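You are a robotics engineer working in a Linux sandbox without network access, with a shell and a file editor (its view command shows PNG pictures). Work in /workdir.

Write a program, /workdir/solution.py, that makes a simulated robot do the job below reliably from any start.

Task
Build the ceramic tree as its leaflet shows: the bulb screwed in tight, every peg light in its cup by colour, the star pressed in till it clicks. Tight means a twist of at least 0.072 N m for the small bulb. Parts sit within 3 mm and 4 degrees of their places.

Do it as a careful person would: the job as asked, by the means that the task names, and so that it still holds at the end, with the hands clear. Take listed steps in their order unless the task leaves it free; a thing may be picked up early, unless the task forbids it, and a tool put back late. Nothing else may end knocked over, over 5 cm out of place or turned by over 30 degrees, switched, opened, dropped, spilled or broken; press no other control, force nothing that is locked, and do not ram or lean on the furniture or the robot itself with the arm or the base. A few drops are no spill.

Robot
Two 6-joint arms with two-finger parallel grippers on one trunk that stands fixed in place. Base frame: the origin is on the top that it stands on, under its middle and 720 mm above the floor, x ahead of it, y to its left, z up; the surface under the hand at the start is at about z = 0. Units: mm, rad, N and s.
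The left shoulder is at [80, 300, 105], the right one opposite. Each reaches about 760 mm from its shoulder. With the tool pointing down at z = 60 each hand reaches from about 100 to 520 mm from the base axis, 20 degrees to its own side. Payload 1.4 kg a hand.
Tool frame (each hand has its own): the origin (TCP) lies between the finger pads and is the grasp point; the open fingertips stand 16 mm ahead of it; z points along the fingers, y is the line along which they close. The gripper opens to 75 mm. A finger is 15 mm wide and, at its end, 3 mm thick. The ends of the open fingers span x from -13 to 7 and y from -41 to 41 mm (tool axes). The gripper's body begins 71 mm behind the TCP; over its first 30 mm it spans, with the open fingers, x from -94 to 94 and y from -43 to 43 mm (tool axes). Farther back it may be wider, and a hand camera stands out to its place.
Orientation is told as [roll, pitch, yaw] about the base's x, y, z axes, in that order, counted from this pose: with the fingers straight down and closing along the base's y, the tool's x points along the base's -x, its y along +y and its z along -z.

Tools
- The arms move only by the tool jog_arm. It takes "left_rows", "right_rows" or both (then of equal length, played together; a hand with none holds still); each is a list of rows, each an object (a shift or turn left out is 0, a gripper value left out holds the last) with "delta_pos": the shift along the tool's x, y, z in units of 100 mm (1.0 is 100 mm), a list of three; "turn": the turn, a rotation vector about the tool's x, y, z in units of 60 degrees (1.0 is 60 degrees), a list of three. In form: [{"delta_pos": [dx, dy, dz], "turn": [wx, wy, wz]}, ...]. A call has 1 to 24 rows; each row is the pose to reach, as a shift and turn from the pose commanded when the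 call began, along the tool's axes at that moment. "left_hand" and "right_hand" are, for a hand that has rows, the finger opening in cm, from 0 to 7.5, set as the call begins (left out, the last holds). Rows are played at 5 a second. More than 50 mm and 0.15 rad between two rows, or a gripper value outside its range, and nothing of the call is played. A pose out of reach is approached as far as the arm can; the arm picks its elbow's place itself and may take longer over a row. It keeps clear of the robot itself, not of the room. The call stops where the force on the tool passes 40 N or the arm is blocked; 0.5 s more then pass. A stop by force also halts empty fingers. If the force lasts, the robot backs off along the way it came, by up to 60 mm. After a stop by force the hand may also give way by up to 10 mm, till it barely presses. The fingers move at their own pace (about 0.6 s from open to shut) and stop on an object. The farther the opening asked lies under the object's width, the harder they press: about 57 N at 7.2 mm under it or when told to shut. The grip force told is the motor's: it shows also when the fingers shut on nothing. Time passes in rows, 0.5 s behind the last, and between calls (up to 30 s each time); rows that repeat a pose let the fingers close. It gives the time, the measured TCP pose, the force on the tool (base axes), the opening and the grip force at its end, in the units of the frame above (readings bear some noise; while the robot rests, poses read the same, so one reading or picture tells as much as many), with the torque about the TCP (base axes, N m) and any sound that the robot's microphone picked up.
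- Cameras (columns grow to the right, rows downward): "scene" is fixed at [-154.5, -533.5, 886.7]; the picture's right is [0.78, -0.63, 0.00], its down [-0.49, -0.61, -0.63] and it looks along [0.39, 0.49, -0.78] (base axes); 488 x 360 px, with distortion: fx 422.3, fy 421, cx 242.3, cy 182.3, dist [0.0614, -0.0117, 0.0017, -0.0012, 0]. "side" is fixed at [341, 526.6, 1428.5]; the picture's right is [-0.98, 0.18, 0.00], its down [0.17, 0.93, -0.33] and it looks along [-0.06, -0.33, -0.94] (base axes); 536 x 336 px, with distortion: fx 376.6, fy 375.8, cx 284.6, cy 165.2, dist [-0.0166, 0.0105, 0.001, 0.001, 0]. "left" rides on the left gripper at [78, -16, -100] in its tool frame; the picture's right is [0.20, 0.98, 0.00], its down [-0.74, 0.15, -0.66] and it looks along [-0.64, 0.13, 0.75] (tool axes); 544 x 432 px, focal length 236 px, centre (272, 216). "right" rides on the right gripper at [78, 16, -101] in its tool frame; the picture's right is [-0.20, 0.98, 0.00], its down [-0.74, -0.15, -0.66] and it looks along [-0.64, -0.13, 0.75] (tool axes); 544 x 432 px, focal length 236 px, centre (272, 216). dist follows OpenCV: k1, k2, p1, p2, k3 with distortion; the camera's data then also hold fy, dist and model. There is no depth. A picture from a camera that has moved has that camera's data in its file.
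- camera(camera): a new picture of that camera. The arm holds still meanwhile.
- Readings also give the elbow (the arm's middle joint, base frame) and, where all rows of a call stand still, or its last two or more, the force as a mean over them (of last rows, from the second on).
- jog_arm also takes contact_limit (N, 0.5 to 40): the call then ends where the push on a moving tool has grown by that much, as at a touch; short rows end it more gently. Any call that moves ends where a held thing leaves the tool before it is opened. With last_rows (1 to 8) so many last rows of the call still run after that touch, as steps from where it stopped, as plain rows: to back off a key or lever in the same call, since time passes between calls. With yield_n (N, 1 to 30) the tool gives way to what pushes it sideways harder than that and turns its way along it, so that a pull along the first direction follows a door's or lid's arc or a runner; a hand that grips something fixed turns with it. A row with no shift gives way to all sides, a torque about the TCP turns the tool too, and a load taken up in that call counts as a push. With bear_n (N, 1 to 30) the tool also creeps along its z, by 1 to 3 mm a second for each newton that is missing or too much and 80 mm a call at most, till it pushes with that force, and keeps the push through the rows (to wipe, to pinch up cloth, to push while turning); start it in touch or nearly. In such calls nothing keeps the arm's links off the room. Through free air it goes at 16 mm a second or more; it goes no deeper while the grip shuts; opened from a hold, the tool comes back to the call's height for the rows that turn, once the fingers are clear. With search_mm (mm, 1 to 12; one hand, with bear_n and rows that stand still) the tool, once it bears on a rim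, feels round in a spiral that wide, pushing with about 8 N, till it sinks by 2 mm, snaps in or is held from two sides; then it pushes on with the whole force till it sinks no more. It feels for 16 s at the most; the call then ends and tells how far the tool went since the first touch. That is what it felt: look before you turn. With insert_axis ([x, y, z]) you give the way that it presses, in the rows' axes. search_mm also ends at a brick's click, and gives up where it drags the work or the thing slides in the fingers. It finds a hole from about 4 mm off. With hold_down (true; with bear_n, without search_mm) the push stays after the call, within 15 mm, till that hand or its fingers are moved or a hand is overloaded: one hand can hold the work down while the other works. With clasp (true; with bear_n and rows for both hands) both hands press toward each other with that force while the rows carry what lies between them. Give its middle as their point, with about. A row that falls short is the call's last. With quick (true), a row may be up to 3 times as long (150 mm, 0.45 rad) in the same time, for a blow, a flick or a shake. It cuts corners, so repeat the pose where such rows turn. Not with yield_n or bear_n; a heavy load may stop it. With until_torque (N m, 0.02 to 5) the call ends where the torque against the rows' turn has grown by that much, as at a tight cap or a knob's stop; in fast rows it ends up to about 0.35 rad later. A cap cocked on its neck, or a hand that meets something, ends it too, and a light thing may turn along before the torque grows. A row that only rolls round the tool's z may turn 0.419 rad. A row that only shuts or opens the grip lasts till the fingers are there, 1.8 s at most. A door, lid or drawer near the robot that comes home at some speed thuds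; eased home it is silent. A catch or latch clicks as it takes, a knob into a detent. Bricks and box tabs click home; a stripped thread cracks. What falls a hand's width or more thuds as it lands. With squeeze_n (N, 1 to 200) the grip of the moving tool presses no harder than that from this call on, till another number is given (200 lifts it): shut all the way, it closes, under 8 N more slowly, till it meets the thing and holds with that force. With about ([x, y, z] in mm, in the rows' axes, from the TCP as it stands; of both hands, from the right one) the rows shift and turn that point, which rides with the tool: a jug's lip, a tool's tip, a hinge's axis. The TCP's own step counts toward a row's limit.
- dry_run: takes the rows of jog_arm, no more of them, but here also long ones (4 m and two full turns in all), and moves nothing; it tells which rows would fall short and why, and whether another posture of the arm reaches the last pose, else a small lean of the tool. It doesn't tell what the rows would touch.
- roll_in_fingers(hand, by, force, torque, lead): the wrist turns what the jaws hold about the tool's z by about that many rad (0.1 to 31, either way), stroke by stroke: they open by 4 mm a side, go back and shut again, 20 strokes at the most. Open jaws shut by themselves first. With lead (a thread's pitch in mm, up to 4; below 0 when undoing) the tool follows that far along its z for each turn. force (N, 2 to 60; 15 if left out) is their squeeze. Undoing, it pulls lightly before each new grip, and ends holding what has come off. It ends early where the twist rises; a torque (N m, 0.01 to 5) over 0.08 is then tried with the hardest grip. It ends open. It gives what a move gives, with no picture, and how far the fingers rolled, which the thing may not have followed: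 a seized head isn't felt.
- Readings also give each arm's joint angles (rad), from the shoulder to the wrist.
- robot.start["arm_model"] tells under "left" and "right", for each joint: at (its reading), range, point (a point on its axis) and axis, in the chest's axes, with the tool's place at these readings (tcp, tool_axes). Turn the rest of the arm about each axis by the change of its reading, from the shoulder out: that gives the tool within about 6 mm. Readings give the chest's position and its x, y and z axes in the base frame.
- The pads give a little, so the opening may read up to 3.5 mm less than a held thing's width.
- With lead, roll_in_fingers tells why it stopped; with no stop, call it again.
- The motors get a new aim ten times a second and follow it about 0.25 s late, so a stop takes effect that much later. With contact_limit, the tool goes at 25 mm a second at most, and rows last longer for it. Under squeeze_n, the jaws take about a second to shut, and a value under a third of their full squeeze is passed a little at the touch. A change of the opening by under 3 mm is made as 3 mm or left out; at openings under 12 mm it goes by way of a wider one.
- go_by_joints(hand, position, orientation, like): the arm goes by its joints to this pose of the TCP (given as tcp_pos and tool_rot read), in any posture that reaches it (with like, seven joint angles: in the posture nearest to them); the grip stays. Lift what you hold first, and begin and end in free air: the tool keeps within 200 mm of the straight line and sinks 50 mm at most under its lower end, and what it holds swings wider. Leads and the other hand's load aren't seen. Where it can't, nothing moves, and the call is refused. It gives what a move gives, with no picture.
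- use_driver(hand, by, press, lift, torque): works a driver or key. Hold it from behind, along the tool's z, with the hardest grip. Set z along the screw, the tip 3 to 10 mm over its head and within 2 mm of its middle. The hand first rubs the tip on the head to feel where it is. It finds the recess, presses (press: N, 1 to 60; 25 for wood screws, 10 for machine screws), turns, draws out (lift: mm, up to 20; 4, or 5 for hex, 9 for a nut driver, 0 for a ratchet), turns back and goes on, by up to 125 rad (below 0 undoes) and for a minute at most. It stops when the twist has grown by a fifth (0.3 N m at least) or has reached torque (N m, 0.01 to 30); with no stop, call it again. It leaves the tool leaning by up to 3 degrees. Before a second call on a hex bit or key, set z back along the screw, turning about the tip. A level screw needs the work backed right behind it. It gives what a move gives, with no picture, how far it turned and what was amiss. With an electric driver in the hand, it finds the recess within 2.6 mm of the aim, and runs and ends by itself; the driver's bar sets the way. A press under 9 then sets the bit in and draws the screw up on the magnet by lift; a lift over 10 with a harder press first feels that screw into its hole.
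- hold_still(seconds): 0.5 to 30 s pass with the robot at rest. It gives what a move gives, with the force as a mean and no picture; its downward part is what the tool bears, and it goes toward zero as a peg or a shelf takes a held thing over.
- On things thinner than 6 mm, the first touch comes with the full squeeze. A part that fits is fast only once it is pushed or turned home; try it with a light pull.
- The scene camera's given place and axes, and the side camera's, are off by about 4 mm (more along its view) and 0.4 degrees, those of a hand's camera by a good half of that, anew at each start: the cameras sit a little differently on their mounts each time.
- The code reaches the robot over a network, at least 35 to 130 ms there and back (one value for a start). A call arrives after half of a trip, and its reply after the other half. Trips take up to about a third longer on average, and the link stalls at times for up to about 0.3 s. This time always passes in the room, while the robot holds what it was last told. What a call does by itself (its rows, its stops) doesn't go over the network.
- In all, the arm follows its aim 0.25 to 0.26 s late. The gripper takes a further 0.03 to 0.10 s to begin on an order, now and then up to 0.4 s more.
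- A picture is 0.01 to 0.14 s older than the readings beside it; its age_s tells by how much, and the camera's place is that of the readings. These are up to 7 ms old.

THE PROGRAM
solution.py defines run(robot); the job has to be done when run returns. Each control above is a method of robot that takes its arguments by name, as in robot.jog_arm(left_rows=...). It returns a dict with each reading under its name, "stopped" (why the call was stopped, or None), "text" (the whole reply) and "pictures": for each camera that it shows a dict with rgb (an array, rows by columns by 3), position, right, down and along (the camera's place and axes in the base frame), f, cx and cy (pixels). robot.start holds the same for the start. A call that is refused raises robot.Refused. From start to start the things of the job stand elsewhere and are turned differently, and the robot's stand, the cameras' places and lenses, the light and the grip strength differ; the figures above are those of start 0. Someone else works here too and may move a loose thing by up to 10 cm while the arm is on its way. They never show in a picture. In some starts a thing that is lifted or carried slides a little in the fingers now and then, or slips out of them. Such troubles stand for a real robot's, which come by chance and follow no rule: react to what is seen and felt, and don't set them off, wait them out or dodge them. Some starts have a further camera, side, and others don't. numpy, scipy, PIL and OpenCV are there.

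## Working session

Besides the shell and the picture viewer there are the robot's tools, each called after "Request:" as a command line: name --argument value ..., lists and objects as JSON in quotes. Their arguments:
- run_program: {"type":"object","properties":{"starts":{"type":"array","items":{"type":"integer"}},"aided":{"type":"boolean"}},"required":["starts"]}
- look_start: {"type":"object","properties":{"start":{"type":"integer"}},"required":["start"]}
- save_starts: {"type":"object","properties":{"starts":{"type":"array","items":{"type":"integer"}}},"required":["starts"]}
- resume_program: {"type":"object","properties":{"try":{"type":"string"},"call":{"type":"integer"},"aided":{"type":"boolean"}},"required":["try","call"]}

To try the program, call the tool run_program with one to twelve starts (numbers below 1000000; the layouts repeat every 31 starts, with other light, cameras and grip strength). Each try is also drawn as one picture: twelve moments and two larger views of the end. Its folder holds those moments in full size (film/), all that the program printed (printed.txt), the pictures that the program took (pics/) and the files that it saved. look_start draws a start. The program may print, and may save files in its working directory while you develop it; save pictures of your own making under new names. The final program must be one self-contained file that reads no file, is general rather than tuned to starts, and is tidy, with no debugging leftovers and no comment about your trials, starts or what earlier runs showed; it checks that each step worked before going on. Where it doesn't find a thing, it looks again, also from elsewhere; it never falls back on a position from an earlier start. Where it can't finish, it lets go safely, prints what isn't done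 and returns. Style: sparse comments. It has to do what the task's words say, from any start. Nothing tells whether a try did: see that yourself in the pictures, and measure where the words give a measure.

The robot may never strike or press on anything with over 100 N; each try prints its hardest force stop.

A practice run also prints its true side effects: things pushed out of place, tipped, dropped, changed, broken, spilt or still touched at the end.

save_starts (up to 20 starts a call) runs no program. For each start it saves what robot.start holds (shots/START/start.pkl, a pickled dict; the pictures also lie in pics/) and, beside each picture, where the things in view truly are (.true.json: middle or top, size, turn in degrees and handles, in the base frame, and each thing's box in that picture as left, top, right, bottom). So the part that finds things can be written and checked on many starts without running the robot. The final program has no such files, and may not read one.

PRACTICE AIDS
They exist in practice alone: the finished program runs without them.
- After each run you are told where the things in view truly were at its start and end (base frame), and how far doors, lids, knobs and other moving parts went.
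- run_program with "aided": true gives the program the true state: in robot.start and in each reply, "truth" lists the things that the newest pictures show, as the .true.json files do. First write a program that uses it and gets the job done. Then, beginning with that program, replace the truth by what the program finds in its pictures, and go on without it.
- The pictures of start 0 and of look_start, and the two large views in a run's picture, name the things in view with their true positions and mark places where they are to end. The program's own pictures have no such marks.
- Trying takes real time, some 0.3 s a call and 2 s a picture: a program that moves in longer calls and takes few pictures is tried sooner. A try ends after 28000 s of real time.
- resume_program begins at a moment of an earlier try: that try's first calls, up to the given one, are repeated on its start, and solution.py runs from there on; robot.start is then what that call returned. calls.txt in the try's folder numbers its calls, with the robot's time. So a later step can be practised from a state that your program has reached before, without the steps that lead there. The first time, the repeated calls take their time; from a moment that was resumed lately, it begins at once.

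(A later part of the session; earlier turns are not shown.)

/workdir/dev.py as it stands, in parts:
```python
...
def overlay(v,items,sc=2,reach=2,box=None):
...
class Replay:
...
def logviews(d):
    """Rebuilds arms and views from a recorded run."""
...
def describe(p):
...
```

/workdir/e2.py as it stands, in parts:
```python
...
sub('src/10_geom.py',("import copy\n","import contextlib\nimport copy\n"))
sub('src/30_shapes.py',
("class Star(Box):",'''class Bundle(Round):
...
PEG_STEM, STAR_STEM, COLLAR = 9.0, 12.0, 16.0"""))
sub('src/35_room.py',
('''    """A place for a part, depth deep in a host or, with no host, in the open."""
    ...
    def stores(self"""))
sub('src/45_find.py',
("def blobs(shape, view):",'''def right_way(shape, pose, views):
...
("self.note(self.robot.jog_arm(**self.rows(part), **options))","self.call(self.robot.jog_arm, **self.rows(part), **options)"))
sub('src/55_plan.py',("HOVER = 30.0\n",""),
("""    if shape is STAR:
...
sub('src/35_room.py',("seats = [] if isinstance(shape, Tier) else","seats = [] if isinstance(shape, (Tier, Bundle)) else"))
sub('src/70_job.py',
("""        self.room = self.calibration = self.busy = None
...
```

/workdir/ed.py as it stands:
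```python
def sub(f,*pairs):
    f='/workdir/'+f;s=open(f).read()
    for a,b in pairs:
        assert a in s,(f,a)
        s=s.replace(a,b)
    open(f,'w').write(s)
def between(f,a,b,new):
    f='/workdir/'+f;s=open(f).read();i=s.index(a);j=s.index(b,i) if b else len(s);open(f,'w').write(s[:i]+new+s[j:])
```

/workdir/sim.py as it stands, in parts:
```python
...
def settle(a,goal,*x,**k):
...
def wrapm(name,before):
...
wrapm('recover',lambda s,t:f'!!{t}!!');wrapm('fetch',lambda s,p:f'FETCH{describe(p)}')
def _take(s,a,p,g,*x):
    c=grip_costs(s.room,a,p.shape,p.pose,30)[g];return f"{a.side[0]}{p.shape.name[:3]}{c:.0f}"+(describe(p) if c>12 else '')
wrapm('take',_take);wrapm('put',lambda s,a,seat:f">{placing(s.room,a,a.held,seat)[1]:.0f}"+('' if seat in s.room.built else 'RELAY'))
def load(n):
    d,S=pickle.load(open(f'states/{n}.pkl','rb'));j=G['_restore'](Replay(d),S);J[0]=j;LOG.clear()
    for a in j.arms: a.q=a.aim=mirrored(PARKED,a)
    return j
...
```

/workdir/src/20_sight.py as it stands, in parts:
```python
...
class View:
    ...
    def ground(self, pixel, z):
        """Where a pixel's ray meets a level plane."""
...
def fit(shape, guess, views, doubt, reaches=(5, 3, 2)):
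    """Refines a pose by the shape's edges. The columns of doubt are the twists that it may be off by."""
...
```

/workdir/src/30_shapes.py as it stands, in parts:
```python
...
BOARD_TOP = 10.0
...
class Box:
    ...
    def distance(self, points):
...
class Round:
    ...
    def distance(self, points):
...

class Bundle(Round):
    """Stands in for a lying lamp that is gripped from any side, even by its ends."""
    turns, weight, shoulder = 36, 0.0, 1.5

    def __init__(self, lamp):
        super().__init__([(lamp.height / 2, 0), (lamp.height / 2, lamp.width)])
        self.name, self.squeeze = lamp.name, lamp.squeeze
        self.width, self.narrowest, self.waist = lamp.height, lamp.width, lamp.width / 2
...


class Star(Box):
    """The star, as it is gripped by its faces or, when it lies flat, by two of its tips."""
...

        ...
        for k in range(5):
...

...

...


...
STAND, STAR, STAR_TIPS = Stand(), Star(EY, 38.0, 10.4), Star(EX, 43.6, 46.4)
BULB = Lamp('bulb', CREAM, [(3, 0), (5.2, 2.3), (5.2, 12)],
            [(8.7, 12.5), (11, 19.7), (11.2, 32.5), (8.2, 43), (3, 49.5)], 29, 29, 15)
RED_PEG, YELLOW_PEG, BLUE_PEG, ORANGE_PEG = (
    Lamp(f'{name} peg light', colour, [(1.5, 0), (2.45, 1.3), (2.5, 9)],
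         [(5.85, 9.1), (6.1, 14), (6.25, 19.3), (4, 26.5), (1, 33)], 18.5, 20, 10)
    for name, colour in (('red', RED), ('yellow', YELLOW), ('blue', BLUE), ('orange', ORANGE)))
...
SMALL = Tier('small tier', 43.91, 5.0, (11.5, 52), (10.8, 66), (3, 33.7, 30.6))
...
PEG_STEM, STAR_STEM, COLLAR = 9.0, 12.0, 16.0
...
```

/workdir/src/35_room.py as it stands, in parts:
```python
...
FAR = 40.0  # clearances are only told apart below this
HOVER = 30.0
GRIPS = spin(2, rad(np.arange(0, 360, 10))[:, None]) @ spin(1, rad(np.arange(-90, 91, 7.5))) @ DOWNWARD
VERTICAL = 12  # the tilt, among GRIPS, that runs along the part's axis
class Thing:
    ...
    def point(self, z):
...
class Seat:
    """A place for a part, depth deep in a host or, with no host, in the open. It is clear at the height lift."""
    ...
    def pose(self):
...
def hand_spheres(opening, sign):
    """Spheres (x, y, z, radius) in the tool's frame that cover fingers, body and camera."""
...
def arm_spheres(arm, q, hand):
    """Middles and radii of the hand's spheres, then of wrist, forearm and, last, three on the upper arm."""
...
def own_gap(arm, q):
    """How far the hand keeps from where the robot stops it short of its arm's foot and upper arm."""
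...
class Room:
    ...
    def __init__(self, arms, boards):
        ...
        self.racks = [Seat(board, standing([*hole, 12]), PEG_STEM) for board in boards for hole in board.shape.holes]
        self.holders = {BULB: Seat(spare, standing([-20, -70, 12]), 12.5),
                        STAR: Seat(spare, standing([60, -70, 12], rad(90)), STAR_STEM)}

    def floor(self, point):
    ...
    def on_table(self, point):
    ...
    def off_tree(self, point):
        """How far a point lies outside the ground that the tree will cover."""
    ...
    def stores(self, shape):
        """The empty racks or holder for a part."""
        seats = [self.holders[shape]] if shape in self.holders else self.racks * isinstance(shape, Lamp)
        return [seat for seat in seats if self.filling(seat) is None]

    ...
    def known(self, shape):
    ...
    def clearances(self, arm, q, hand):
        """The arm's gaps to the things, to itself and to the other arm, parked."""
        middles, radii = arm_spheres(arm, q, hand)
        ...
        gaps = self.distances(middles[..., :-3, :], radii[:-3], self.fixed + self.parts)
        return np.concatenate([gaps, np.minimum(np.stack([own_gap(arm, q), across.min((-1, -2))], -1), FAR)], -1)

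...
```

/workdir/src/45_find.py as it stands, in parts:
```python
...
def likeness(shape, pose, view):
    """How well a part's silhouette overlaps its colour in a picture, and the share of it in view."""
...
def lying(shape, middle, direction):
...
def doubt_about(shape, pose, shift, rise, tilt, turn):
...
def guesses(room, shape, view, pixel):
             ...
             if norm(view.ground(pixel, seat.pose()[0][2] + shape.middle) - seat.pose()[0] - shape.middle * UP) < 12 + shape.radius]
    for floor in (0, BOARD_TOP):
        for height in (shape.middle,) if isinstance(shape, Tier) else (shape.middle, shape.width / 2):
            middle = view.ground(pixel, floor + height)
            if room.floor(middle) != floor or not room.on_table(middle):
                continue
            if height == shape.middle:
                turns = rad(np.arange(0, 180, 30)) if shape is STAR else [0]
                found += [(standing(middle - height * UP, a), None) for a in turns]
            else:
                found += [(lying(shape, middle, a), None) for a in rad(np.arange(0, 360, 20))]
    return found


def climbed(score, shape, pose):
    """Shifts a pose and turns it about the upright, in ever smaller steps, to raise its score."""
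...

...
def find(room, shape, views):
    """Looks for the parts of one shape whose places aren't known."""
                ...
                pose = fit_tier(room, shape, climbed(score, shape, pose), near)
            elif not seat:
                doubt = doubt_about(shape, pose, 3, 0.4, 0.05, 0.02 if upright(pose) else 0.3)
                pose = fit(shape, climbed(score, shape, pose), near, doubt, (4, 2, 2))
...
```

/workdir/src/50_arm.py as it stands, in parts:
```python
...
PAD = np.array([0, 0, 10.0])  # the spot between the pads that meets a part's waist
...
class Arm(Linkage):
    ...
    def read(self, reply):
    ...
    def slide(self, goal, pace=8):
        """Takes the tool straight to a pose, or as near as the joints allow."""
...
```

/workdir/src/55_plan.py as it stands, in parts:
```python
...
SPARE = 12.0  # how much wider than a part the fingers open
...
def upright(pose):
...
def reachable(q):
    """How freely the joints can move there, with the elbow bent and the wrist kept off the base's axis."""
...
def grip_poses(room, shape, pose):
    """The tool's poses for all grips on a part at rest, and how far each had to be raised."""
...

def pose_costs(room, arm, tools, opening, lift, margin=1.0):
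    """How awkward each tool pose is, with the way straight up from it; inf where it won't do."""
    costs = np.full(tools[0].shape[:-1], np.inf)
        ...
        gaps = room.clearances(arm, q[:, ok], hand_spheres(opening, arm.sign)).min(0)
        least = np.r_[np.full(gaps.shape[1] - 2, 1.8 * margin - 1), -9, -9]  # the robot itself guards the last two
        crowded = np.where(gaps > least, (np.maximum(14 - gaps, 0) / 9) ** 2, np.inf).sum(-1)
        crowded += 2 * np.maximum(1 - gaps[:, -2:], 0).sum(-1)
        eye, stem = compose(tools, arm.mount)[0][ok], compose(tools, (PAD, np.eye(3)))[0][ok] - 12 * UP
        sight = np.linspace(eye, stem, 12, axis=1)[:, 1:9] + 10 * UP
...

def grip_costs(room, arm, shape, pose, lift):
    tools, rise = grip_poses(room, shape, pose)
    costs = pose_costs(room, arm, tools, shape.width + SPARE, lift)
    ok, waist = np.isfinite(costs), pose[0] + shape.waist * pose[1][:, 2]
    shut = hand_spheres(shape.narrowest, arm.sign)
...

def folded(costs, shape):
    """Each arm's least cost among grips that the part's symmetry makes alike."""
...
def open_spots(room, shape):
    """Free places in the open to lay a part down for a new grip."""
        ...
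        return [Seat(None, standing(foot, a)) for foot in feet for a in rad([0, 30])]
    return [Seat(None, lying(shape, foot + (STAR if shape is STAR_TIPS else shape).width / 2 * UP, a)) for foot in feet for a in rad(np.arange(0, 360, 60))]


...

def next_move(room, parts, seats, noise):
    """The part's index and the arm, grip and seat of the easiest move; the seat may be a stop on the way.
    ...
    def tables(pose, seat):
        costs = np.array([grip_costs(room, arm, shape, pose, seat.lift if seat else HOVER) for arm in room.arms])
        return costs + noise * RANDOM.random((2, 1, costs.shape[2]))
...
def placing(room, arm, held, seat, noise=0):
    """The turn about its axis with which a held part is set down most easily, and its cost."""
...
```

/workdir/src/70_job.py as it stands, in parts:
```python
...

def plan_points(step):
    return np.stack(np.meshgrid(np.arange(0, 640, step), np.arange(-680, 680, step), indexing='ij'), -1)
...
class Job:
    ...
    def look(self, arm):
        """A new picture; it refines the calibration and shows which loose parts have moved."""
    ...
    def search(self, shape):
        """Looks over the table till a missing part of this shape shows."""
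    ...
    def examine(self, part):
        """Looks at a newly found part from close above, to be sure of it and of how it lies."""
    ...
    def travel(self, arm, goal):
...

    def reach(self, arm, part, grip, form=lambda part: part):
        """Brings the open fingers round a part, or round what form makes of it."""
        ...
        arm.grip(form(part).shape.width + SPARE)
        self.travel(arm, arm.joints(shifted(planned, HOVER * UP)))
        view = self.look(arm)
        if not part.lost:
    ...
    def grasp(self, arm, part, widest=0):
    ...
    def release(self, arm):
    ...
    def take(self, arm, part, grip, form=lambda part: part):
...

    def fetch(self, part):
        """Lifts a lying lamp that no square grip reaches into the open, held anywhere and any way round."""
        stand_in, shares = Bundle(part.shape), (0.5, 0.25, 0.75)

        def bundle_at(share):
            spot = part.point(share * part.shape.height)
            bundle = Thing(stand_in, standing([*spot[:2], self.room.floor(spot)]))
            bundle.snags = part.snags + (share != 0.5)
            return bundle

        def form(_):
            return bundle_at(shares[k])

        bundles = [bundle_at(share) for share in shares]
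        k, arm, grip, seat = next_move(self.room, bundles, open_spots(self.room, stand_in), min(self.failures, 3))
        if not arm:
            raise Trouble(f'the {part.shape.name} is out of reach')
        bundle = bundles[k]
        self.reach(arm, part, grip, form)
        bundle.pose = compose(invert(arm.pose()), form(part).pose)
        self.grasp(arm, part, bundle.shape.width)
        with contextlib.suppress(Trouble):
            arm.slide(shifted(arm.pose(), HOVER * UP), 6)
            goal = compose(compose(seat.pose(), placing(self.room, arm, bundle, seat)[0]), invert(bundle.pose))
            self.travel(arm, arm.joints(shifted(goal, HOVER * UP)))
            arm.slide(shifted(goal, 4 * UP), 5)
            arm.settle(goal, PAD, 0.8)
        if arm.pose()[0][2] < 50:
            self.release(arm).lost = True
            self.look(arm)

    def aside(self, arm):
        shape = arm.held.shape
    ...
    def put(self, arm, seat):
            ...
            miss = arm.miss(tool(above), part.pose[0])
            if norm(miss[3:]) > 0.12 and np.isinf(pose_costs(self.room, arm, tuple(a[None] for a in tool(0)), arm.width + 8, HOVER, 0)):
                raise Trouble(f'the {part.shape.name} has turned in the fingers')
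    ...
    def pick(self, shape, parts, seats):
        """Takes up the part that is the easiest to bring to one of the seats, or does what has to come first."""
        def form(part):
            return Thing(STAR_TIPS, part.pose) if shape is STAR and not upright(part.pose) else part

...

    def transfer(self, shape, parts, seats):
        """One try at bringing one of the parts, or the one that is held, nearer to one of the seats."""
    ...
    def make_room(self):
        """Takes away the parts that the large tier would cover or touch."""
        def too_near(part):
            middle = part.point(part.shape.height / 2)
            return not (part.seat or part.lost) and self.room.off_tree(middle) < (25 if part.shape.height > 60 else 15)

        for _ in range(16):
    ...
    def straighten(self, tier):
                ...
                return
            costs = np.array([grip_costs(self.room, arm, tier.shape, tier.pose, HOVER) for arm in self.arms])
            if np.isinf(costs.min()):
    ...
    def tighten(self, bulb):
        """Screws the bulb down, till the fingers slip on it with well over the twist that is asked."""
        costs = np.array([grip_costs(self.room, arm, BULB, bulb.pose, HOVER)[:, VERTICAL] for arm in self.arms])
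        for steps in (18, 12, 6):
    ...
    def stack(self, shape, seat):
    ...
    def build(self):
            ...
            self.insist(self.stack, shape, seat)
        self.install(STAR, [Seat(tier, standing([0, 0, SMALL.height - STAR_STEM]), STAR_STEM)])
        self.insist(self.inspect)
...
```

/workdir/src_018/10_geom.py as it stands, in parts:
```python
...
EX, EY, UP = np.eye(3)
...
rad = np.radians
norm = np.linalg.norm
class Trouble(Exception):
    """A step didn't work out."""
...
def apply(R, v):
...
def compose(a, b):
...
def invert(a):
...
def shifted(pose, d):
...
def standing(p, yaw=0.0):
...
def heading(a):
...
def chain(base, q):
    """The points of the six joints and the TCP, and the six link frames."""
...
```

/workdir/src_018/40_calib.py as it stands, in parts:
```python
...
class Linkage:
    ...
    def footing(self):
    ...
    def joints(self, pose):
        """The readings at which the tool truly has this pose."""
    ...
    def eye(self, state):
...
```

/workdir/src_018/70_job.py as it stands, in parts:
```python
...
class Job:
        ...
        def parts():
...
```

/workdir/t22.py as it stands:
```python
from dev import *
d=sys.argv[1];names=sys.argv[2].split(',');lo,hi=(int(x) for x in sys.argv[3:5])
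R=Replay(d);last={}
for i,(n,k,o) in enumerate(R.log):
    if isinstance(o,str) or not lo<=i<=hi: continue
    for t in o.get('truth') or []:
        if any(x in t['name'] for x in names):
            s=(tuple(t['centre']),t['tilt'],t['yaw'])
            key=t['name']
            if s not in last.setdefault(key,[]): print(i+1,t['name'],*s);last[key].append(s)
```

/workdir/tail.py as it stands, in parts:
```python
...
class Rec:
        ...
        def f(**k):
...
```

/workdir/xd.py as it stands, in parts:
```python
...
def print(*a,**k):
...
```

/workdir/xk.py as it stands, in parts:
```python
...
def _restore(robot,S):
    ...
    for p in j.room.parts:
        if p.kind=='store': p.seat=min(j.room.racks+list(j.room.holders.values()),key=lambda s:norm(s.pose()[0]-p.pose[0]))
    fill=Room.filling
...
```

```bash
cd /workdir; python3 - <<'E'
import pickle,re,numpy as np
O=pickle.load(open('runs/020_start48/probe.pkl','rb'));last=None
for side,park,share,idx,hard,g,txt in O:
    key=(side,park,share)
    if key!=last: print('\n',key,end=': ');last=key
    m=re.search(r'row ([\d, ]+) \(',txt)
    rows=[int(x) for x in m.group(1).split(',')] if m else []
    res='OK' if not m else f'r{rows[0]}' if 21 in rows else f'path{rows[0]}'
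    print(f'[{idx[0]*10},{idx[1]*7.5-90:.0f} h{hard:.0f} f{g[1:5].min():.0f} o{g[5:].min():.0f} {res}]',end=' ')
print();print(set(re.sub(r'[\d.]+,? ?','',o[-1]) for o in O))
E
```

```text
 ('left', None, 0.5): [10,15 h2 f5 o-17 r9] [30,22 h-4 f16 o-19 r9] [20,15 h1 f15 o-21 r9] [270,22 h0 f-7 o-21 r9] [280,22 h-1 f-11 o-21 r9] [280,15 h-1 f-18 o-21 r9] [270,30 h-1 f0 o-21 r9] [270,15 h1 f-8 o-22 r9] [10,8 h2 f4 o-24 r9] [0,8 h2 f-8 o-24 r9] [280,8 h-1 f-15 o-25 r9] [30,15 h0 f17 o-25 r9] [350,22 h1 f-2 o-26 r15] [260,15 h2 f1 o-27 r9] [20,8 h2 f17 o-27 r9] [260,22 h1 f-1 o-28 r9] [290,22 h-1 f-13 o-28 r9] [270,8 h1 f-3 o-28 r9] [0,0 h2 f-6 o-29 r9] [260,30 h1 f-5 o-29 r9] [290,0 h-1 f-23 o-30 r9] 
 ('left', None, 0.25): [10,15 h-2 f8 o-11 path9] [20,15 h-3 f18 o-13 r9] [10,8 h1 f6 o-16 r9] [30,15 h-3 f24 o-17 r9] [20,8 h-2 f18 o-20 r9] [40,15 h-4 f20 o-22 r9] [350,22 h-1 f3 o-23 r17] [0,0 h2 f-8 o-23 r9] [30,8 h-2 f20 o-23 r9] [10,0 h2 f7 o-24 r9] [0,8 h2 f-7 o-25 r17] [20,0 h-1 f19 o-26 r9] [40,8 h-4 f14 o-28 r9] [340,22 h-2 f-2 o-28 r9] [30,0 h-1 f13 o-30 r9] [0,-8 h2 f-4 o-30 r9] 
 ('right', None, 0.5): [110,-45 h-0 f0 o-4 r9] [100,-45 h1 f-4 o-8 r9] [120,-38 h2 f-7 o-11 r8] [90,-45 h1 f-8 o-11 r9] [70,-45 h2 f-9 o-11 r8] [70,-38 h2 f-9 o-12 r8] [80,-45 h2 f-9 o-12 r9] [60,-38 h2 f-8 o-12 r8] [60,-30 h2 f-8 o-12 r8] [70,-30 h2 f-9 o-13 r8] [80,-38 h2 f-13 o-13 r9] [60,-45 h2 f-8 o-11 r8] [50,-38 h2 f-9 o-14 r8] [110,-38 h1 f-12 o-14 r8] [320,22 h-1 f-8 o-15 r9] [80,-30 h2 f-13 o-15 r8] [50,-30 h2 f-9 o-15 r8] [90,-38 h1 f-15 o-16 r9] [100,-38 h1 f-15 o-16 r8] [90,-30 h1 f-19 o-16 r8] [50,-45 h2 f-9 o-14 r8] [40,-38 h2 f-12 o-18 r8] [100,-30 h1 f-23 o-20 r8] [110,-30 h1 f-23 o-21 r8] [40,-45 h2 f-13 o-18 r8] 
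 ('right', None, 0.25): [60,-38 h-4 f-1 o-5 r9] [120,-38 h-4 f-2 o-5 r9] [60,-45 h-4 f-1 o-4 r8] [50,-38 h-3 f-3 o-8 r8] [50,-30 h-3 f-2 o-11 r9] [50,-45 h-3 f-2 o-8 r8] [40,-38 h-2 f-7 o-16 r8] [40,-45 h-1 f-7 o-13 r8] 
 ('right', [-0.3, -0.7, 1.3, 1.3, 0, 0], 0.5): [110,-45 h-0 f0 o-4 r9] [100,-45 h1 f-4 o-8 r9] [120,-38 h2 f-7 o-11 r9] [90,-45 h1 f-8 o-11 r9] [70,-45 h2 f-9 o-11 r9] [70,-38 h2 f-9 o-12 r9] [80,-45 h2 f-9 o-12 r9] [60,-38 h2 f-8 o-12 r9] [60,-30 h2 f-8 o-12 r9] [70,-30 h2 f-9 o-13 r9] [80,-38 h2 f-13 o-13 r9] [60,-45 h2 f-8 o-11 r9] [50,-38 h2 f-9 o-14 r9] [110,-38 h1 f-12 o-14 r9] [320,22 h-1 f-8 o-15 r9] [80,-30 h2 f-13 o-15 r9] [50,-30 h2 f-9 o-15 r9] [90,-38 h1 f-15 o-16 r9] [100,-38 h1 f-15 o-16 r9] [90,-30 h1 f-19 o-16 r9] [50,-45 h2 f-9 o-14 r9] [40,-38 h2 f-12 o-18 r9] [100,-30 h1 f-23 o-20 r9] [110,-30 h1 f-23 o-21 r9] [40,-45 h2 f-13 o-18 r9] 
 ('right', [-0.3, -0.7, 1.3, 1.3, 0, 0], 0.25): [60,-38 h-4 f-1 o-5 r9] [120,-38 h-4 f-2 o-5 r9] [60,-45 h-4 f-1 o-4 r9] [50,-38 h-3 f-3 o-8 r9] [50,-30 h-3 f-2 o-11 r9] [50,-45 h-3 f-2 o-8 r9] [40,-38 h-2 f-7 o-16 r9] [40,-45 h-1 f-7 o-13 r9] 
 ('right', [1.4, 0.2, 1.6, 1.3, 0, 0], 0.5): [110,-45 h-0 f0 o-4 r12] [100,-45 h1 f-4 o-8 r10] [120,-38 h2 f-7 o-11 r13] [90,-45 h1 f-8 o-11 r9] [70,-45 h2 f-9 o-11 r9] [70,-38 h2 f-9 o-12 r9] [80,-45 h2 f-9 o-12 r9] [60,-38 h2 f-8 o-12 r9] [60,-30 h2 f-8 o-12 r9] [70,-30 h2 f-9 o-13 r9] [80,-38 h2 f-13 o-13 r9] [60,-45 h2 f-8 o-11 r9] [50,-38 h2 f-9 o-14 r9] [110,-38 h1 f-12 o-14 r11] [320,22 h-1 f-8 o-15 r9] [80,-30 h2 f-13 o-15 r9] [50,-30 h2 f-9 o-15 r9] [90,-38 h1 f-15 o-16 r9] [100,-38 h1 f-15 o-16 r9] [90,-30 h1 f-19 o-16 r9] [50,-45 h2 f-9 o-14 r9] [40,-38 h2 f-12 o-18 r9] [100,-30 h1 f-23 o-20 r9] [110,-30 h1 f-23 o-21 r9] [40,-45 h2 f-13 o-18 r9] 
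 ('right', [1.4, 0.2, 1.6, 1.3, 0, 0], 0.25): [60,-38 h-4 f-1 o-5 r9] [120,-38 h-4 f-2 o-5 r14] [60,-45 h-4 f-1 o-4 r9] [50,-38 h-3 f-3 o-8 r9] [50,-30 h-3 f-2 o-11 r9] [50,-45 h-3 f-2 o-8 r9] [40,-38 h-2 f-7 o-16 r9] [40,-45 h-1 f-7 o-13 r9] 
{'right hand would fall short: row (row : the arm would meet the other arm; short by mm and rad; no clear posture reaches the last pose from here)', "left hand would fall short: row (row : the arm would meet the robot's body; short by mm and rad; no clear posture reaches the last pose from here; it does with the tool turned by [-] rad about the base axes)", "left hand would fall short: row (row : the arm would meet the robot's body; short by mm and rad; another posture of the arm reaches the last pose)", "left hand would fall short: row (row : the arm would meet the robot's body; short by mm and rad; no clear posture reaches the last pose from here)", "left hand would fall short: row (row : the arm would meet the robot's body; short by mm and rad; no clear posture reaches the last pose from here; it does with the tool turned by [] rad about the base axes)", "right hand would fall short: row (row : the arm would meet the robot's body; short by mm and rad; no clear posture reaches the last pose from here)"}
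```

```bash
cd /workdir; export OMP_NUM_THREADS=1 OPENBLAS_NUM_THREADS=1; python3 - <<'E'
from ed import *
sub('src/55_plan.py',
("""        least = np.r_[np.full(gaps.shape[1] - 2, 1.8 * margin - 1), -9, -9]  # the robot itself guards the last two
        crowded = np.where(gaps > least, (np.maximum(14 - gaps, 0) / 9) ** 2, np.inf).sum(-1)
        crowded += 2 * np.maximum(1 - gaps[:, -2:], 0).sum(-1)
""","""        gaps[:, -1] += 6  # the robot itself guards this gap, so a narrow one is worth a try
        crowded = np.where(gaps > 1.8 * margin - 1, (np.maximum(14 - gaps, 0) / 9) ** 2, np.inf).sum(-1)
        crowded += 1.5 * np.maximum(9 - gaps[:, -1], 0)
"""),
("""def folded(""",'''def catches(lamp):
    """Ways to catch a lying lamp anywhere and any way round, as (stand-in, height on the lamp, shift, cost by grip).

    With a shift the hand stays beside the lamp, wide open, and a finger sweeps it in.
    """
    snug, wide = Bundle(lamp, lamp.height), Bundle(lamp, 62)
    ways = [(snug, share * lamp.height, np.zeros(3), share != 0.5) for share in (0.5, 0.25, 0.75)]
    for way in heading(rad(np.arange(0, 360, 30))):
        ways.append((wide, lamp.middle, (29 - lamp.radius) * way, np.where(abs(GRIPS[..., 1] @ way) > 0.96, 4, np.inf)))
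    return ways


def folded('''),
("""def grip_costs(room, arm, shape, pose, lift):
    tools, rise = grip_poses(room, shape, pose)
    costs = pose_costs(room, arm, tools, shape.width + SPARE, lift)
""","""def grip_costs(room, arm, shape, pose, lift=HOVER, margin=1.0):
    tools, rise = grip_poses(room, shape, pose)
    costs = pose_costs(room, arm, tools, shape.width + SPARE, lift, margin)
"""),
("def next_move(room, parts, seats, noise):","def next_move(room, parts, seats, noise, margin):"),
("seat.lift if seat else HOVER) for arm in room.arms])","seat.lift if seat else HOVER, margin) for arm in room.arms])"),
("lift, margin=1.0):\n    \"\"\"How awkward","lift, margin):\n    \"\"\"How awkward"),
("""    return [Seat(None, lying(shape, foot + (STAR if shape is STAR_TIPS else shape).width / 2 * UP, a)) for foot in feet for a in rad(np.arange(0, 360, 60))]
""","""    thickness = (STAR if shape is STAR_TIPS else shape).width
    return [Seat(None, lying(shape, foot + thickness / 2 * UP, a)) for foot in feet for a in rad(np.arange(0, 360, 60))]
"""),
)
sub('src/35_room.py',
("np.stack([own_gap(arm, q), across.min((-1, -2))], -1)","np.stack([across.min((-1, -2)), own_gap(arm, q)], -1)"),
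("to the things, to itself and to the other arm, parked.","to the things, to the other arm, parked, and to itself."),
("""        self.holders = {BULB: Seat(spare, standing([-20, -70, 12]), 12.5),
                        STAR: Seat(spare, standing([60, -70, 12], rad(90)), STAR_STEM)}
""","""        self.holders = {BULB: [Seat(spare, standing([-20, -70, 12]), 12.5)],
                        STAR: [Seat(spare, standing([60, -70, 12], a), STAR_STEM, STAR_LIFT) for a in rad([90, 135, 0, 45])]}
"""),
("seats = [self.holders[shape]] if shape in self.holders else self.racks * isinstance(shape, Lamp)","seats = self.holders.get(shape, self.racks * isinstance(shape, Lamp))"),
("HOVER = 30.0\n","HOVER, STAR_LIFT = 30.0, 20.0\n"),
)
between('src/30_shapes.py','class Bundle','class Star','''class Bundle:
    """Stands in for a lying lamp that is gripped from any side, even by its ends."""
    turns, shoulder = 36, 1.5

    def __init__(self, lamp, width):
        self.width, self.radius, self.narrowest, self.waist = width, width / 2, lamp.width, lamp.radius


''')
between('src/70_job.py','    def fetch','    def aside','''    def fetch(self, part):
        """Lifts a lying lamp that no square grip reaches into the open."""
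        def bundle(stand_in, height, shift):
            spot = part.point(height)
            return Thing(stand_in, standing([*(spot + shift)[:2], self.room.floor(spot)]))

        ways = catches(part.shape)
        costs = part.snags + [[grip_costs(self.room, arm, way[0], bundle(*way).pose) + extra for arm in self.arms]
                              for *way, extra in ways]
        if np.isinf(costs.min()):
            raise Trouble(f'the {part.shape.name} is out of reach')
        k, side, *grip = np.unravel_index(costs.argmin(), costs.shape)
        arm, way = self.arms[side], ways[k][:3]
        self.reach(arm, part, tuple(grip), lambda _: bundle(*way))
        held = Thing(way[0], compose(invert(arm.pose()), bundle(*way).pose))
        self.grasp(arm, part, part.shape.height)
        with contextlib.suppress(Trouble):
            arm.slide(shifted(arm.pose(), HOVER * UP), 6)
            options = [(seat, *placing(self.room, arm, held, seat)) for seat in open_spots(self.room, held.shape)]
            for seat, turn, cost in sorted(options, key=lambda option: option[2])[:1]:
                goal = compose(compose(seat.pose(), turn), invert(held.pose))
                self.travel(arm, arm.joints(shifted(goal, HOVER * UP)))
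                arm.slide(shifted(goal, 4 * UP), 5)
                arm.settle(goal, PAD, 0.8)
        if arm.pose()[0][2] < 50:
            self.release(arm).lost = True
            self.look(arm)

''')
between('src/70_job.py','        def form(part):\n            return Thing(STAR_TIPS','    def transfer','''        def by_tips(part):
            return Thing(STAR_TIPS, part.pose, part.seat)

        doubtful = [part for part in parts if not part.sure]
        if not parts:
            return self.search(shape)
        if doubtful:
            return self.examine(doubtful[0])
        plans = [(as_it_is, 1), (as_it_is, 0.2), (by_tips, 0.5)][:3 if shape is STAR else 2]
        for form, margin in plans:
            k, arm, grip, self.target = next_move(self.room, [*map(form, parts)], seats, min(self.failures, 3), margin)
            if isinstance(shape, Lamp) and not upright(parts[k].pose) and (not arm or parts[k].snags.max() > 10):
                return self.fetch(parts[k])
            if arm:
                return self.take(arm, parts[k], grip, form)
        parts[k].sure = False
        raise Trouble(f'no grip brings the {shape.name} to its place')

''')
sub('src/70_job.py',("form=lambda part: part","form=as_it_is"),
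("def plan_points","def as_it_is(part):\n    return part\n\n\ndef plan_points"),
("""        self.travel(arm, arm.joints(shifted(planned, HOVER * UP)))
        view = self.look(arm)""","""        self.travel(arm, arm.joints(shifted(planned, min(HOVER, part.seat.lift if part.seat else HOVER) * UP)))
        view = self.look(arm)"""),
("grip_costs(self.room, arm, tier.shape, tier.pose, HOVER)","grip_costs(self.room, arm, tier.shape, tier.pose)"),
("grip_costs(self.room, arm, BULB, bulb.pose, HOVER)","grip_costs(self.room, arm, BULB, bulb.pose)"),
("SMALL.height - STAR_STEM]), STAR_STEM)])","SMALL.height - STAR_STEM]), STAR_STEM, STAR_LIFT)])"),
("arm.width + 8, HOVER, 0))","arm.width + 8, seat.lift, 0))"),
)
sub('xk.py',("j.room.racks+list(j.room.holders.values())","j.room.racks+sum(j.room.holders.values(),[])"))
sub('sim.py',("c=grip_costs(s.room,a,p.shape,p.pose,30)[g];","f=x[0](p) if x else p;c=grip_costs(s.room,a,f.shape,f.pose,20,.2)[g];"),
("def _take(s,a,p,g,*x):\n","def _take(s,a,p,g,*x):\n"),
("{p.shape.name[:3]}{c:.0f}","{'TIPS' if f.shape is STAR_TIPS else ''}{p.shape.name[:3]}{c:.0f}"))
open('sim.py','a').write('')
sub('sim.py',("def load(n):","wrapm('reach',lambda s,a,p,g,f=as_it_is:(f'R{a.side[0]}{g[0]*10},{g[1]*7.5-90} w{f(p).shape.width} c{grip_costs(s.room,a,f(p).shape,f(p).pose)[g]:.0f} own{own_gap(a,a.joints(tuple(x[g] for x in grip_poses(s.room,f(p).shape,f(p).pose)[0]))):.0f}' if isinstance(f(p).shape,Bundle) else ' '))\ndef load(n):"))
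E
timeout 500 python3 sim.py 48 47 31 > /tmp/a.txt 2>&1 & timeout 400 python3 sim.py 41 11 9 36 > /tmp/b.txt 2>&1; wait;  cat /tmp/a.txt /tmp/b.txt | tr -s ' ' | sed 's/ >/>/g' | sed -E 's/ [lr][a-z]{3}[0-9]>[0-9]\b//g' | cut -c1-700
```

```text
48 FAIL the red peg light could not be brought to its place 342s FETCHredl(127,258,6.1 T91 y180) !!the red peg light is out of reach!! ryel4>2RELAY rora3>3RELAY rora5>2RELAY FETCHredl(127,258,6.1 T91 y180) !!the red peg light is out of reach!!
47 ok 70s rbul5>1RELAY lred1>1RELAY FETCHblul(122,241,5.9 T90 y-168) Rl10,22.5 w33 c19 own-1 lblu10>3
31 ok 56s FETCHbulb(391,-415,21.6 T95 y-50) Rr0,-30.0 w49.5 c2 own133 lred1>1RELAY lred3>2RELAY
41 ok 59s FETCHbulb(323,-336,21.0 T92 y-58) Rr0,0.0 w49.5 c1 own78 lred2>1RELAY ryel3>2RELAY
11 ok 56s FETCHredl(165,320,6.0 T90 y179) Rl50,7.5 w33 c4 own9 lred4>2RELAY ryel6>2RELAY
9 ok 67s rbul3>1RELAY FETCHblul(154,196,5.8 T90 y105) Rl250,0.0 w33 c2 own9 lblu10>2
36 ok 81s lred1>1RELAY lred3>2RELAY FETCHblul(206,-202,6.1 T89 y-129) Rr350,-15.0 w33 c4 own30 rblu3>2RELAY
```

```bash
cd /workdir; export OMP_NUM_THREADS=1 OPENBLAS_NUM_THREADS=1; cat > t43.py <<'E'
from sim import *
j=load(48);r=j.room;sh=RED_PEG;p=min(r.known(sh),key=lambda p:norm(p.pose[0][:2]-(127,258)))
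A=r.fixed+r.parts
for B,h,shift,extra in catches(sh)[3:]:
  if shift[1]>0: continue
  m=p.point(h)+shift;tools,rise=grip_poses(r,B,standing([*m[:2],0]))
  for a in j.arms:
    H=hand_spheres(74,a.sign);q=np.stack([a.joints(shifted(tools,h*UP)) for h in (0,10,30)]);ok=(reachable(q).min(0)>.03)&(rise<5.5)&np.isfinite(extra)
    if not ok.any(): continue
    G=r.clearances(a,q[:,ok],H);g=G.min(0);g[:,-1]+=6
    for k in np.argsort(-g.min(1))[:2]:
        idx=np.argwhere(ok)[k];M,R=arm_spheres(a,q[0][ok][k],H);s=''
        for i in np.flatnonzero(g[k,:-2]<1):
            d=A[i].shape.distance((M[:-3]-A[i].pose[0])@A[i].pose[1])-R[:-3];s+=f' T{i}:{g[k,i]:.1f}@{H[min(d.argmin(),len(H)-1)].round()}'
        if g[k].min()>-12: print(shift[:2].round(),a.side,idx[0]*10,idx[1]*7.5-90,'across',g[k,-2].round(1),'own',G[:,k,-1].round(1),s)
E
python3 t43.py
```

```text
[23.  0.] left 270 7.5 across 40.0 own [ -8.8 -11.2 -13.2]  T0:-8.5@[-6. 39. 14.  2.] T24:-0.2@[ -0. -39.  11.   2.]
[23.  0.] left 280 7.5 across 40.0 own [-5.  -7.4 -9.2]  T0:-8.5@[-6. 39. 14.  2.] T24:0.5@[  4. -39.  14.   2.]
[23.  0.] right 80 -45.0 across -7.6 own [40. 40. 40.]  T0:-7.8@[  4. -39.  14.   2.] T14:-5.0@[-81.  50. -55.  13.]
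[23.  0.] right 90 -45.0 across -6.2 own [40. 40. 40.]  T0:-7.8@[  4. -39.  14.   2.] T14:-2.8@[-81.  50. -55.  13.] T24:0.1@[ 4. 39. 14.  2.]
[-11. -20.] left 340 30.0 across 40.0 own [-12.9 -13.2 -11.1]  T0:-0.2@[-22.  41.  -6.   4.] T2:-0.2@[-81. -50. -55.  13.] T3:-7.7@[-81. -50. -55.  13.] T6:-8.7@[-81.  50. -55.  13.]
[-11. -20.] right 330 30.0 across -6.1 own [40. 40. 40.]  T0:-1.3@[-22.  41.  -6.   4.] T3:-5.5@[-81. -50. -55.  13.] T6:0.5@[-64.  48. -44.  11.] T13:-2.0@[  4. -39.  14.   2.]
[-11. -20.] right 320 30.0 across -3.2 own [40. 40. 40.]  T0:-1.3@[-22.  41.  -6.   4.] T3:0.5@[-79.  28. -70.  19.] T13:-7.0@[  4. -39.  14.   2.]
[ -0. -23.] left 0 15.0 across 40.0 own [-3.6 -4.7 -5.8] 
[ -0. -23.] left 0 22.5 across 40.0 own [-2.4 -4.1 -3.1]  T31:-3.1@[-81.  50. -55.  13.]
[ 11. -20.] left 20 15.0 across 40.0 own [-0.5 -3.1 -5.6]  T0:-4.4@[ -8. -39.  11.   2.]
[ 11. -20.] left 20 7.5 across 40.0 own [ -7.4  -9.8 -11.9]  T0:-4.7@[ -8. -39.  11.   2.]
[ 11. -20.] right 40 -30.0 across -2.4 own [40. 40. 40.]  T0:-6.9@[  4. -39.  14.   2.] T5:-6.1@[  25.    0. -115.   12.] T14:-6.1@[ -7.  50. -55.  13.]
[ 11. -20.] right 30 -30.0 across -10.9 own [40. 40. 40.]  T0:-4.5@[ -2. -39.  14.   2.] T5:-8.8@[  25.    0. -115.   12.] T14:-9.5@[ -7.  50. -55.  13.]
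[ 20. -11.] left 50 22.5 across 40.0 own [ -5.2  -8.4 -12.1]  T0:-8.5@[ -6. -39.  14.   2.] T31:-6.9@[-79. -28. -70.  19.]
[ 20. -11.] left 250 15.0 across 40.0 own [-16.1 -11.1 -12.3]  T0:-8.5@[-6. 39. 14.  2.]
[ 20. -11.] right 60 -45.0 across -3.0 own [40. 40. 40.]  T0:-7.8@[  4. -39.  14.   2.] T5:-2.8@[  25.    0. -115.   12.] T14:-1.2@[-62.  50. -55.  13.]
[ 20. -11.] right 70 -45.0 across -5.4 own [40. 40. 40.]  T0:-7.8@[  4. -39.  14.   2.] T14:-2.4@[-81.  50. -55.  13.]
```

```bash
cd /workdir; export OMP_NUM_THREADS=1 OPENBLAS_NUM_THREADS=1; cat > t44.py <<'E'
from sim import *
import re
j=load(48);r=j.room;p=min(r.known(RED_PEG),key=lambda p:norm(p.pose[0][:2]-(127,258)));A={a.side:a for a in j.arms};G0=[]
for f in glob.glob('runs/019_*/probe.pkl'):
    for side,w,path,txt in pickle.load(open(f,'rb')):
        m=re.search(r'\(row (\d+): the arm would meet the robot.s body; short by ([\d.]+)',txt)
        if m and int(m.group(1))>8 and float(m.group(2))<8: k=int(m.group(1))-1;G0.append(own_gap(A[side],path[k-1:k+1]))
print(len(G0),np.percentile(G0,[5,25,50,75,95],axis=0).T)
a=j.arms[0]
for side,park,share,idx,hard,g,txt in pickle.load(open('runs/020_start48/probe.pkl','rb')):
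    if side=='left' and g[5]>-18:
        m=p.point(33*share);tools,_=grip_poses(r,Bundle(RED_PEG,33),standing([*m[:2],0]));t=(tools[0][idx],tools[1][idx]);Q=a.joints((t[0]+np.linspace(60,0,13)[:,None]*UP,t[1]))
        print(idx,own_gap(a,Q)[::3].round(1),txt[27:170])
def parts(q):
    P,frames=chain(0,q);arm=a
    hand = np.array([(-8, 0, 3, 35), (-26, 0, -59, 59), (-63, 0, -70, 56), (85, -18 * arm.sign, -109, 27), (-47, 0, -149, 40)])
    middles = P[6][..., None, None, :] + apply(frames[5][..., None, None, :, :], hand[:, None, :3])
    foot = np.array([(6, y, -68) for y in (-80, -40, 0, 40, 80)])
    upper = P[1][..., None, None, :] + apply(frames[1][..., None, None, :, :], np.outer(range(4), (-5, 0, 39)))
    return np.concatenate([norm(middles - foot, axis=-1) - 25, norm(middles - upper, axis=-1) - 38], -1)-hand[:,3:]-10
tools,_=grip_poses(r,Bundle(RED_PEG,62),standing([*(p.point(18.5)+[0,-23,0])[:2],0]))
for idx in((0,14),(0,15)):
  for h in (0,30):
    g=parts(a.joints((tools[0][idx]+h*UP,tools[1][idx])));print(idx,h,g.min(1).round(1),g.argmin(1))
E
python3 t44.py
```

```text
316 [[-13.718  -8.898  -5.178  -2.268   3.228]
 [-21.67  -16.225 -13.231 -10.634  -5.264]]
(np.int64(1), np.int64(14)) [-18.5 -15.9 -16.7 -15.1 -13. ]  row 9, 10, 11, 12, 13, 14, 15, 16, 17, 18, 19, 20, 21 (row 9: the arm would meet the robot's body; short by 27.0 mm and 0.175 rad; another pos
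(np.int64(1), np.int64(14)) [-11.9  -8.1  -8.9  -7.4 -11.5]  row 9, 10, 11, 12, 13, 14 (row 9: the arm would meet the robot's body; short by 11.0 mm and 0.07 rad; another posture of the arm reaches the l
(np.int64(2), np.int64(14)) [-12.3 -11.8 -12.6 -11.   -7.2]  row 9, 10, 11, 12, 13, 14, 15, 16, 17, 18, 19, 20, 21 (row 9: the arm would meet the robot's body; short by 21.0 mm and 0.14 rad; another post
(np.int64(1), np.int64(13)) [-12.4 -15.  -16.3 -15.2 -11.7]  row 9, 10, 11, 12, 13, 14, 15, 16, 17, 18, 19, 20, 21 (row 9: the arm would meet the robot's body; short by 16.0 mm and 0.105 rad; another pos
(np.int64(3), np.int64(14)) [-13.1 -16.2 -17.  -15.3 -11.3]  row 9, 10, 11, 12, 13, 14, 15, 16, 17, 18, 19, 20, 21 (row 9: the arm would meet the robot's body; short by 27.0 mm and 0.175 rad; no clear po
(0, 14) 0 [-2.8 -0.8 36.6 -3.4 64.7] [1 5 5 6 5]
(0, 14) 30 [-4.  -5.7 32.7  5.1 76.4] [1 5 5 7 5]
(0, 15) 0 [-2.3  7.  45.4 -0.8 77.7] [1 5 5 6 5]
(0, 15) 30 [-3.   1.3 39.8  5.3 85.2] [1 5 5 7 6]
```

```bash
cd /workdir; export OMP_NUM_THREADS=1 OPENBLAS_NUM_THREADS=1; python3 - <<'E'
from ed import *
sub('src/55_plan.py',("gaps[:, -1] += 6","gaps[:, -1] += 9"),("1.5 * np.maximum(9 - gaps[:, -1], 0)","np.maximum(13 - gaps[:, -1], 0)"))
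E
timeout 500 python3 sim.py 48 > /tmp/a.txt 2>&1 &
cat > t45.py <<'E'
from dev import *
import dev
exec(open('xk.py').read().split('CK={}')[0],dev.__dict__)
def at(d,call):
    CK=pickle.load(open(d+'/ckpt.pkl','rb'));k=max(c for c in CK if c<=call);return dev._restore(Replay(d),CK[k])
def views(d,j,lo,hi):
    arms,V=logviews(d);out=[]
    for v in V:
        if lo<=v.call<=hi: v.arm=j.arms[v.arm.sign<0];v.eye=v.arm.eye(v.state);out.append(v)
    return out
for d,call,lo,hi,sh in(('runs/018_start31',89,68,105,STAR),('runs/018_start11',430,425,470,SMALL)):
    j=at(d,call);V=views(d,j,lo,hi)
    for a in j.arms: a.held=None
    for vs in [[v] for v in V]+[V]:
        j.room.parts=[p for p in j.room.parts if p.shape is not sh];find(j.room,sh,vs)
        print(vs[0].call,len(vs),[describe(p) for p in j.room.known(sh)],end=' | ')
    print()
E
python3 t45.py; python3 t22.py runs/018_start31 star 60 110 | tail -3 | cut -c1-200; wait;  cat /tmp/a.txt | tr -s ' ' | sed 's/ >/>/g' | sed -E 's/ [lr][a-z]{3}[0-9]>[0-9]\b//g' | cut -c1-700
```

```text
71 1 [] | 73 1 [] | 77 1 [] | 89 1 ['stas(354,-21,29.3 T11 y89)'] | 93 1 ['stas(370,-11,30.0 T7 y103)'] | 97 1 ['stas(402,15,4.5 T95 y-120)'] | 105 1 ['stas(394,-1,5.3 T91 y82)'] | 71 7 ['stas(393,-2,5.6 T85 y90)'] | 
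431 1 [] | 434 1 ['smat(467,-65,33.1 T0 y41)'] | 439 1 ['smat(466,-64,33.5 T0 y41)'] | 441 1 ['smat(465,-66,33.2 T0 y41)'] | 443 1 ['smat(465,-64,33.2 T0 y41)'] | 450 1 ['smat(465,-65,33.3 T0 y41)'] | 453 1 ['smat(465,-65,33.4 T0 y41)'] | 458 1 ['smat(465,-64,33.1 T0 y41)'] | 462 1 [] | 467 1 [] | 431 10 ['smat(465,-65,33.6 T0 y41)'] | 
48 FAIL the red peg light could not be brought to its place 326s FETCHredl(127,258,6.1 T91 y180) !!the red peg light is out of reach!! ryel4>2RELAY rora3>3RELAY rora5>2RELAY FETCHredl(127,258,6.1 T91 y180) !!the red peg light is out of reach!!
```

```bash
cd /workdir; export OMP_NUM_THREADS=1 OPENBLAS_NUM_THREADS=1; python3 - <<'E'
from ed import *
sub('src/70_job.py',
('''"""Takes away the parts that the large tier would cover or touch."""''','''"""Takes away the parts that the large tier would cover, touch or hem in at an arm's foot."""'''),
("""            return not (part.seat or part.lost) and self.room.off_tree(middle) < (25 if part.shape.height > 60 else 15)
""","""            at_foot = any(norm((middle - arm.footing()[0])[:2]) < 105 for arm in self.arms)
            space = 130 if at_foot else 25 if part.shape.height > 60 else 15
            return not (part.seat or part.lost) and self.room.off_tree(middle) < space
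"""))
E
timeout 500 python3 sim.py 48 47 > /tmp/a.txt 2>&1 &
cat > t46.py <<'E'
exec(open('t45.py').read().split('for d,call')[0])
d='runs/018_start31';j=at(d,89);V=views(d,j,68,105);ims=[]
for a in j.arms: a.held=None
R=Replay(d)
print({tuple(t['centre'])+(t['tilt'],t['yaw']) for n,k,o in R.log[66:110] if not isinstance(o,str) for t in o.get('truth') or [] if 'star' in t['name']})
for v in V:
    j.room.parts=[p for p in j.room.parts if p.shape is not STAR];find(j.room,STAR,[v]);P=j.room.known(STAR)
    if P: ims.append(overlay(v,[(STAR,P[0].pose)],3,2,(P[0].point(30),55)));print(v.call,round(norm(v.eye[0]-P[0].pose[0])),likeness(STAR,P[0].pose,v))
cv2.imwrite('v/a.png',np.hstack(ims))
E
python3 t46.py; wait;  cat /tmp/a.txt | tr -s ' ' | sed 's/ >/>/g' | sed -E 's/ [lr][a-z]{3}[0-9]>[0-9]\b//g' | cut -c1-700
```

```text
set()
89 197 (np.float64(0.6533449174630755), np.float64(0.9760589318600368))
93 197 (np.float64(0.8078797725426482), np.float64(0.9951413427561837))
97 251 (np.float64(0.6568998109640832), np.float64(1.0))
105 201 (np.float64(0.6487252124645893), np.float64(0.9940750493745886))
48 ok 77s FETCHredl(127,258,6.1 T91 y180) Rl0,15.0 w62 c17 own-4 ryel4>2RELAY rora3>3RELAY rora5>2RELAY
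47 ok 83s rbul5>1RELAY lred1>1RELAY FETCHblul(122,241,5.9 T90 y-168) Rl0,15.0 w33 c15 own-2
```

View /workdir/v/a.png

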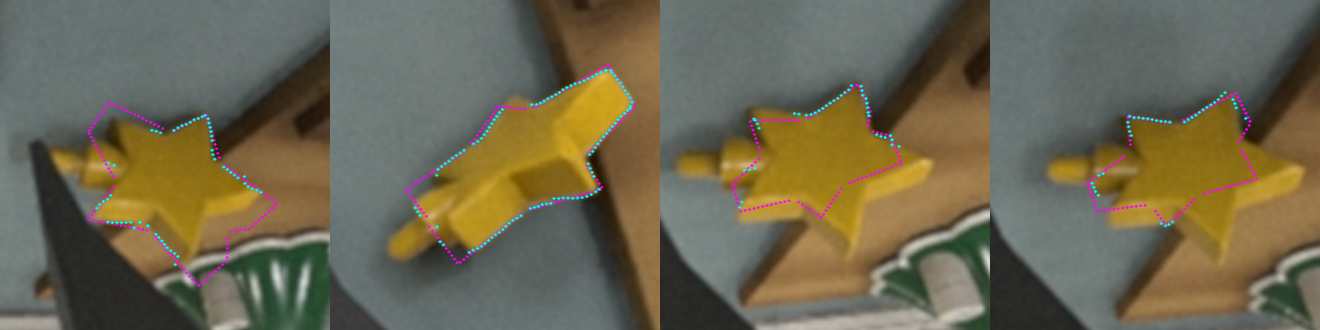

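```bash
cd /workdir; export OMP_NUM_THREADS=1 OPENBLAS_NUM_THREADS=1; python3 - <<'E'
from ed import *
between('src/45_find.py','    for floor in (0, BOARD_TOP):','def climbed','''    for floor in (0, BOARD_TOP):
        for height in [shape.middle] * (shape is not STAR) + [shape.width / 2] * (not isinstance(shape, Tier)):
            middle = view.ground(pixel, floor + height)
            if room.floor(middle) != floor or not room.on_table(middle):
                continue
            if height == shape.middle:
                found.append((standing(middle - height * UP), None))
            else:
                found += [(lying(shape, middle, a), None) for a in rad(np.arange(0, 360, 20))]
    return found


''')
sub('src/45_find.py',("""            elif not seat:
                doubt""","""            elif shape is STAR and not seat:
                pose = fit(shape, climbed(score, shape, pose), near, doubt_about(shape, pose, 4, 4, 0.3, 0.3), (9, 6, 4, 2))
            elif not seat:
                doubt"""))
sub('t46.py',("for v in V:\n","for v in V+[V]:\n"),("find(j.room,STAR,[v]);","find(j.room,STAR,v if v is V else [v]);v=V[-1] if v is V else v;"),("likeness(STAR,P[0].pose,v))","describe(P[0]),np.round(likeness(STAR,P[0].pose,v),2))"))
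E
python3 t46.py; ./mk.sh xd.py xk.py tail.py
```

```text
set()
89 242 stas(391,7,17.3 T112 y-179) [0.75 0.97]
93 193 stas(380,-2,12.4 T76 y107) [0.81 1.  ]
97 216 stas(385,-0,20.7 T114 y169) [0.75 0.98]
105 215 stas(383,6,20.4 T122 y-108) [0.73 0.99]
105 199 stas(382,-5,16.3 T74 y106) [0.85 0.99]
1957 solution.py
```

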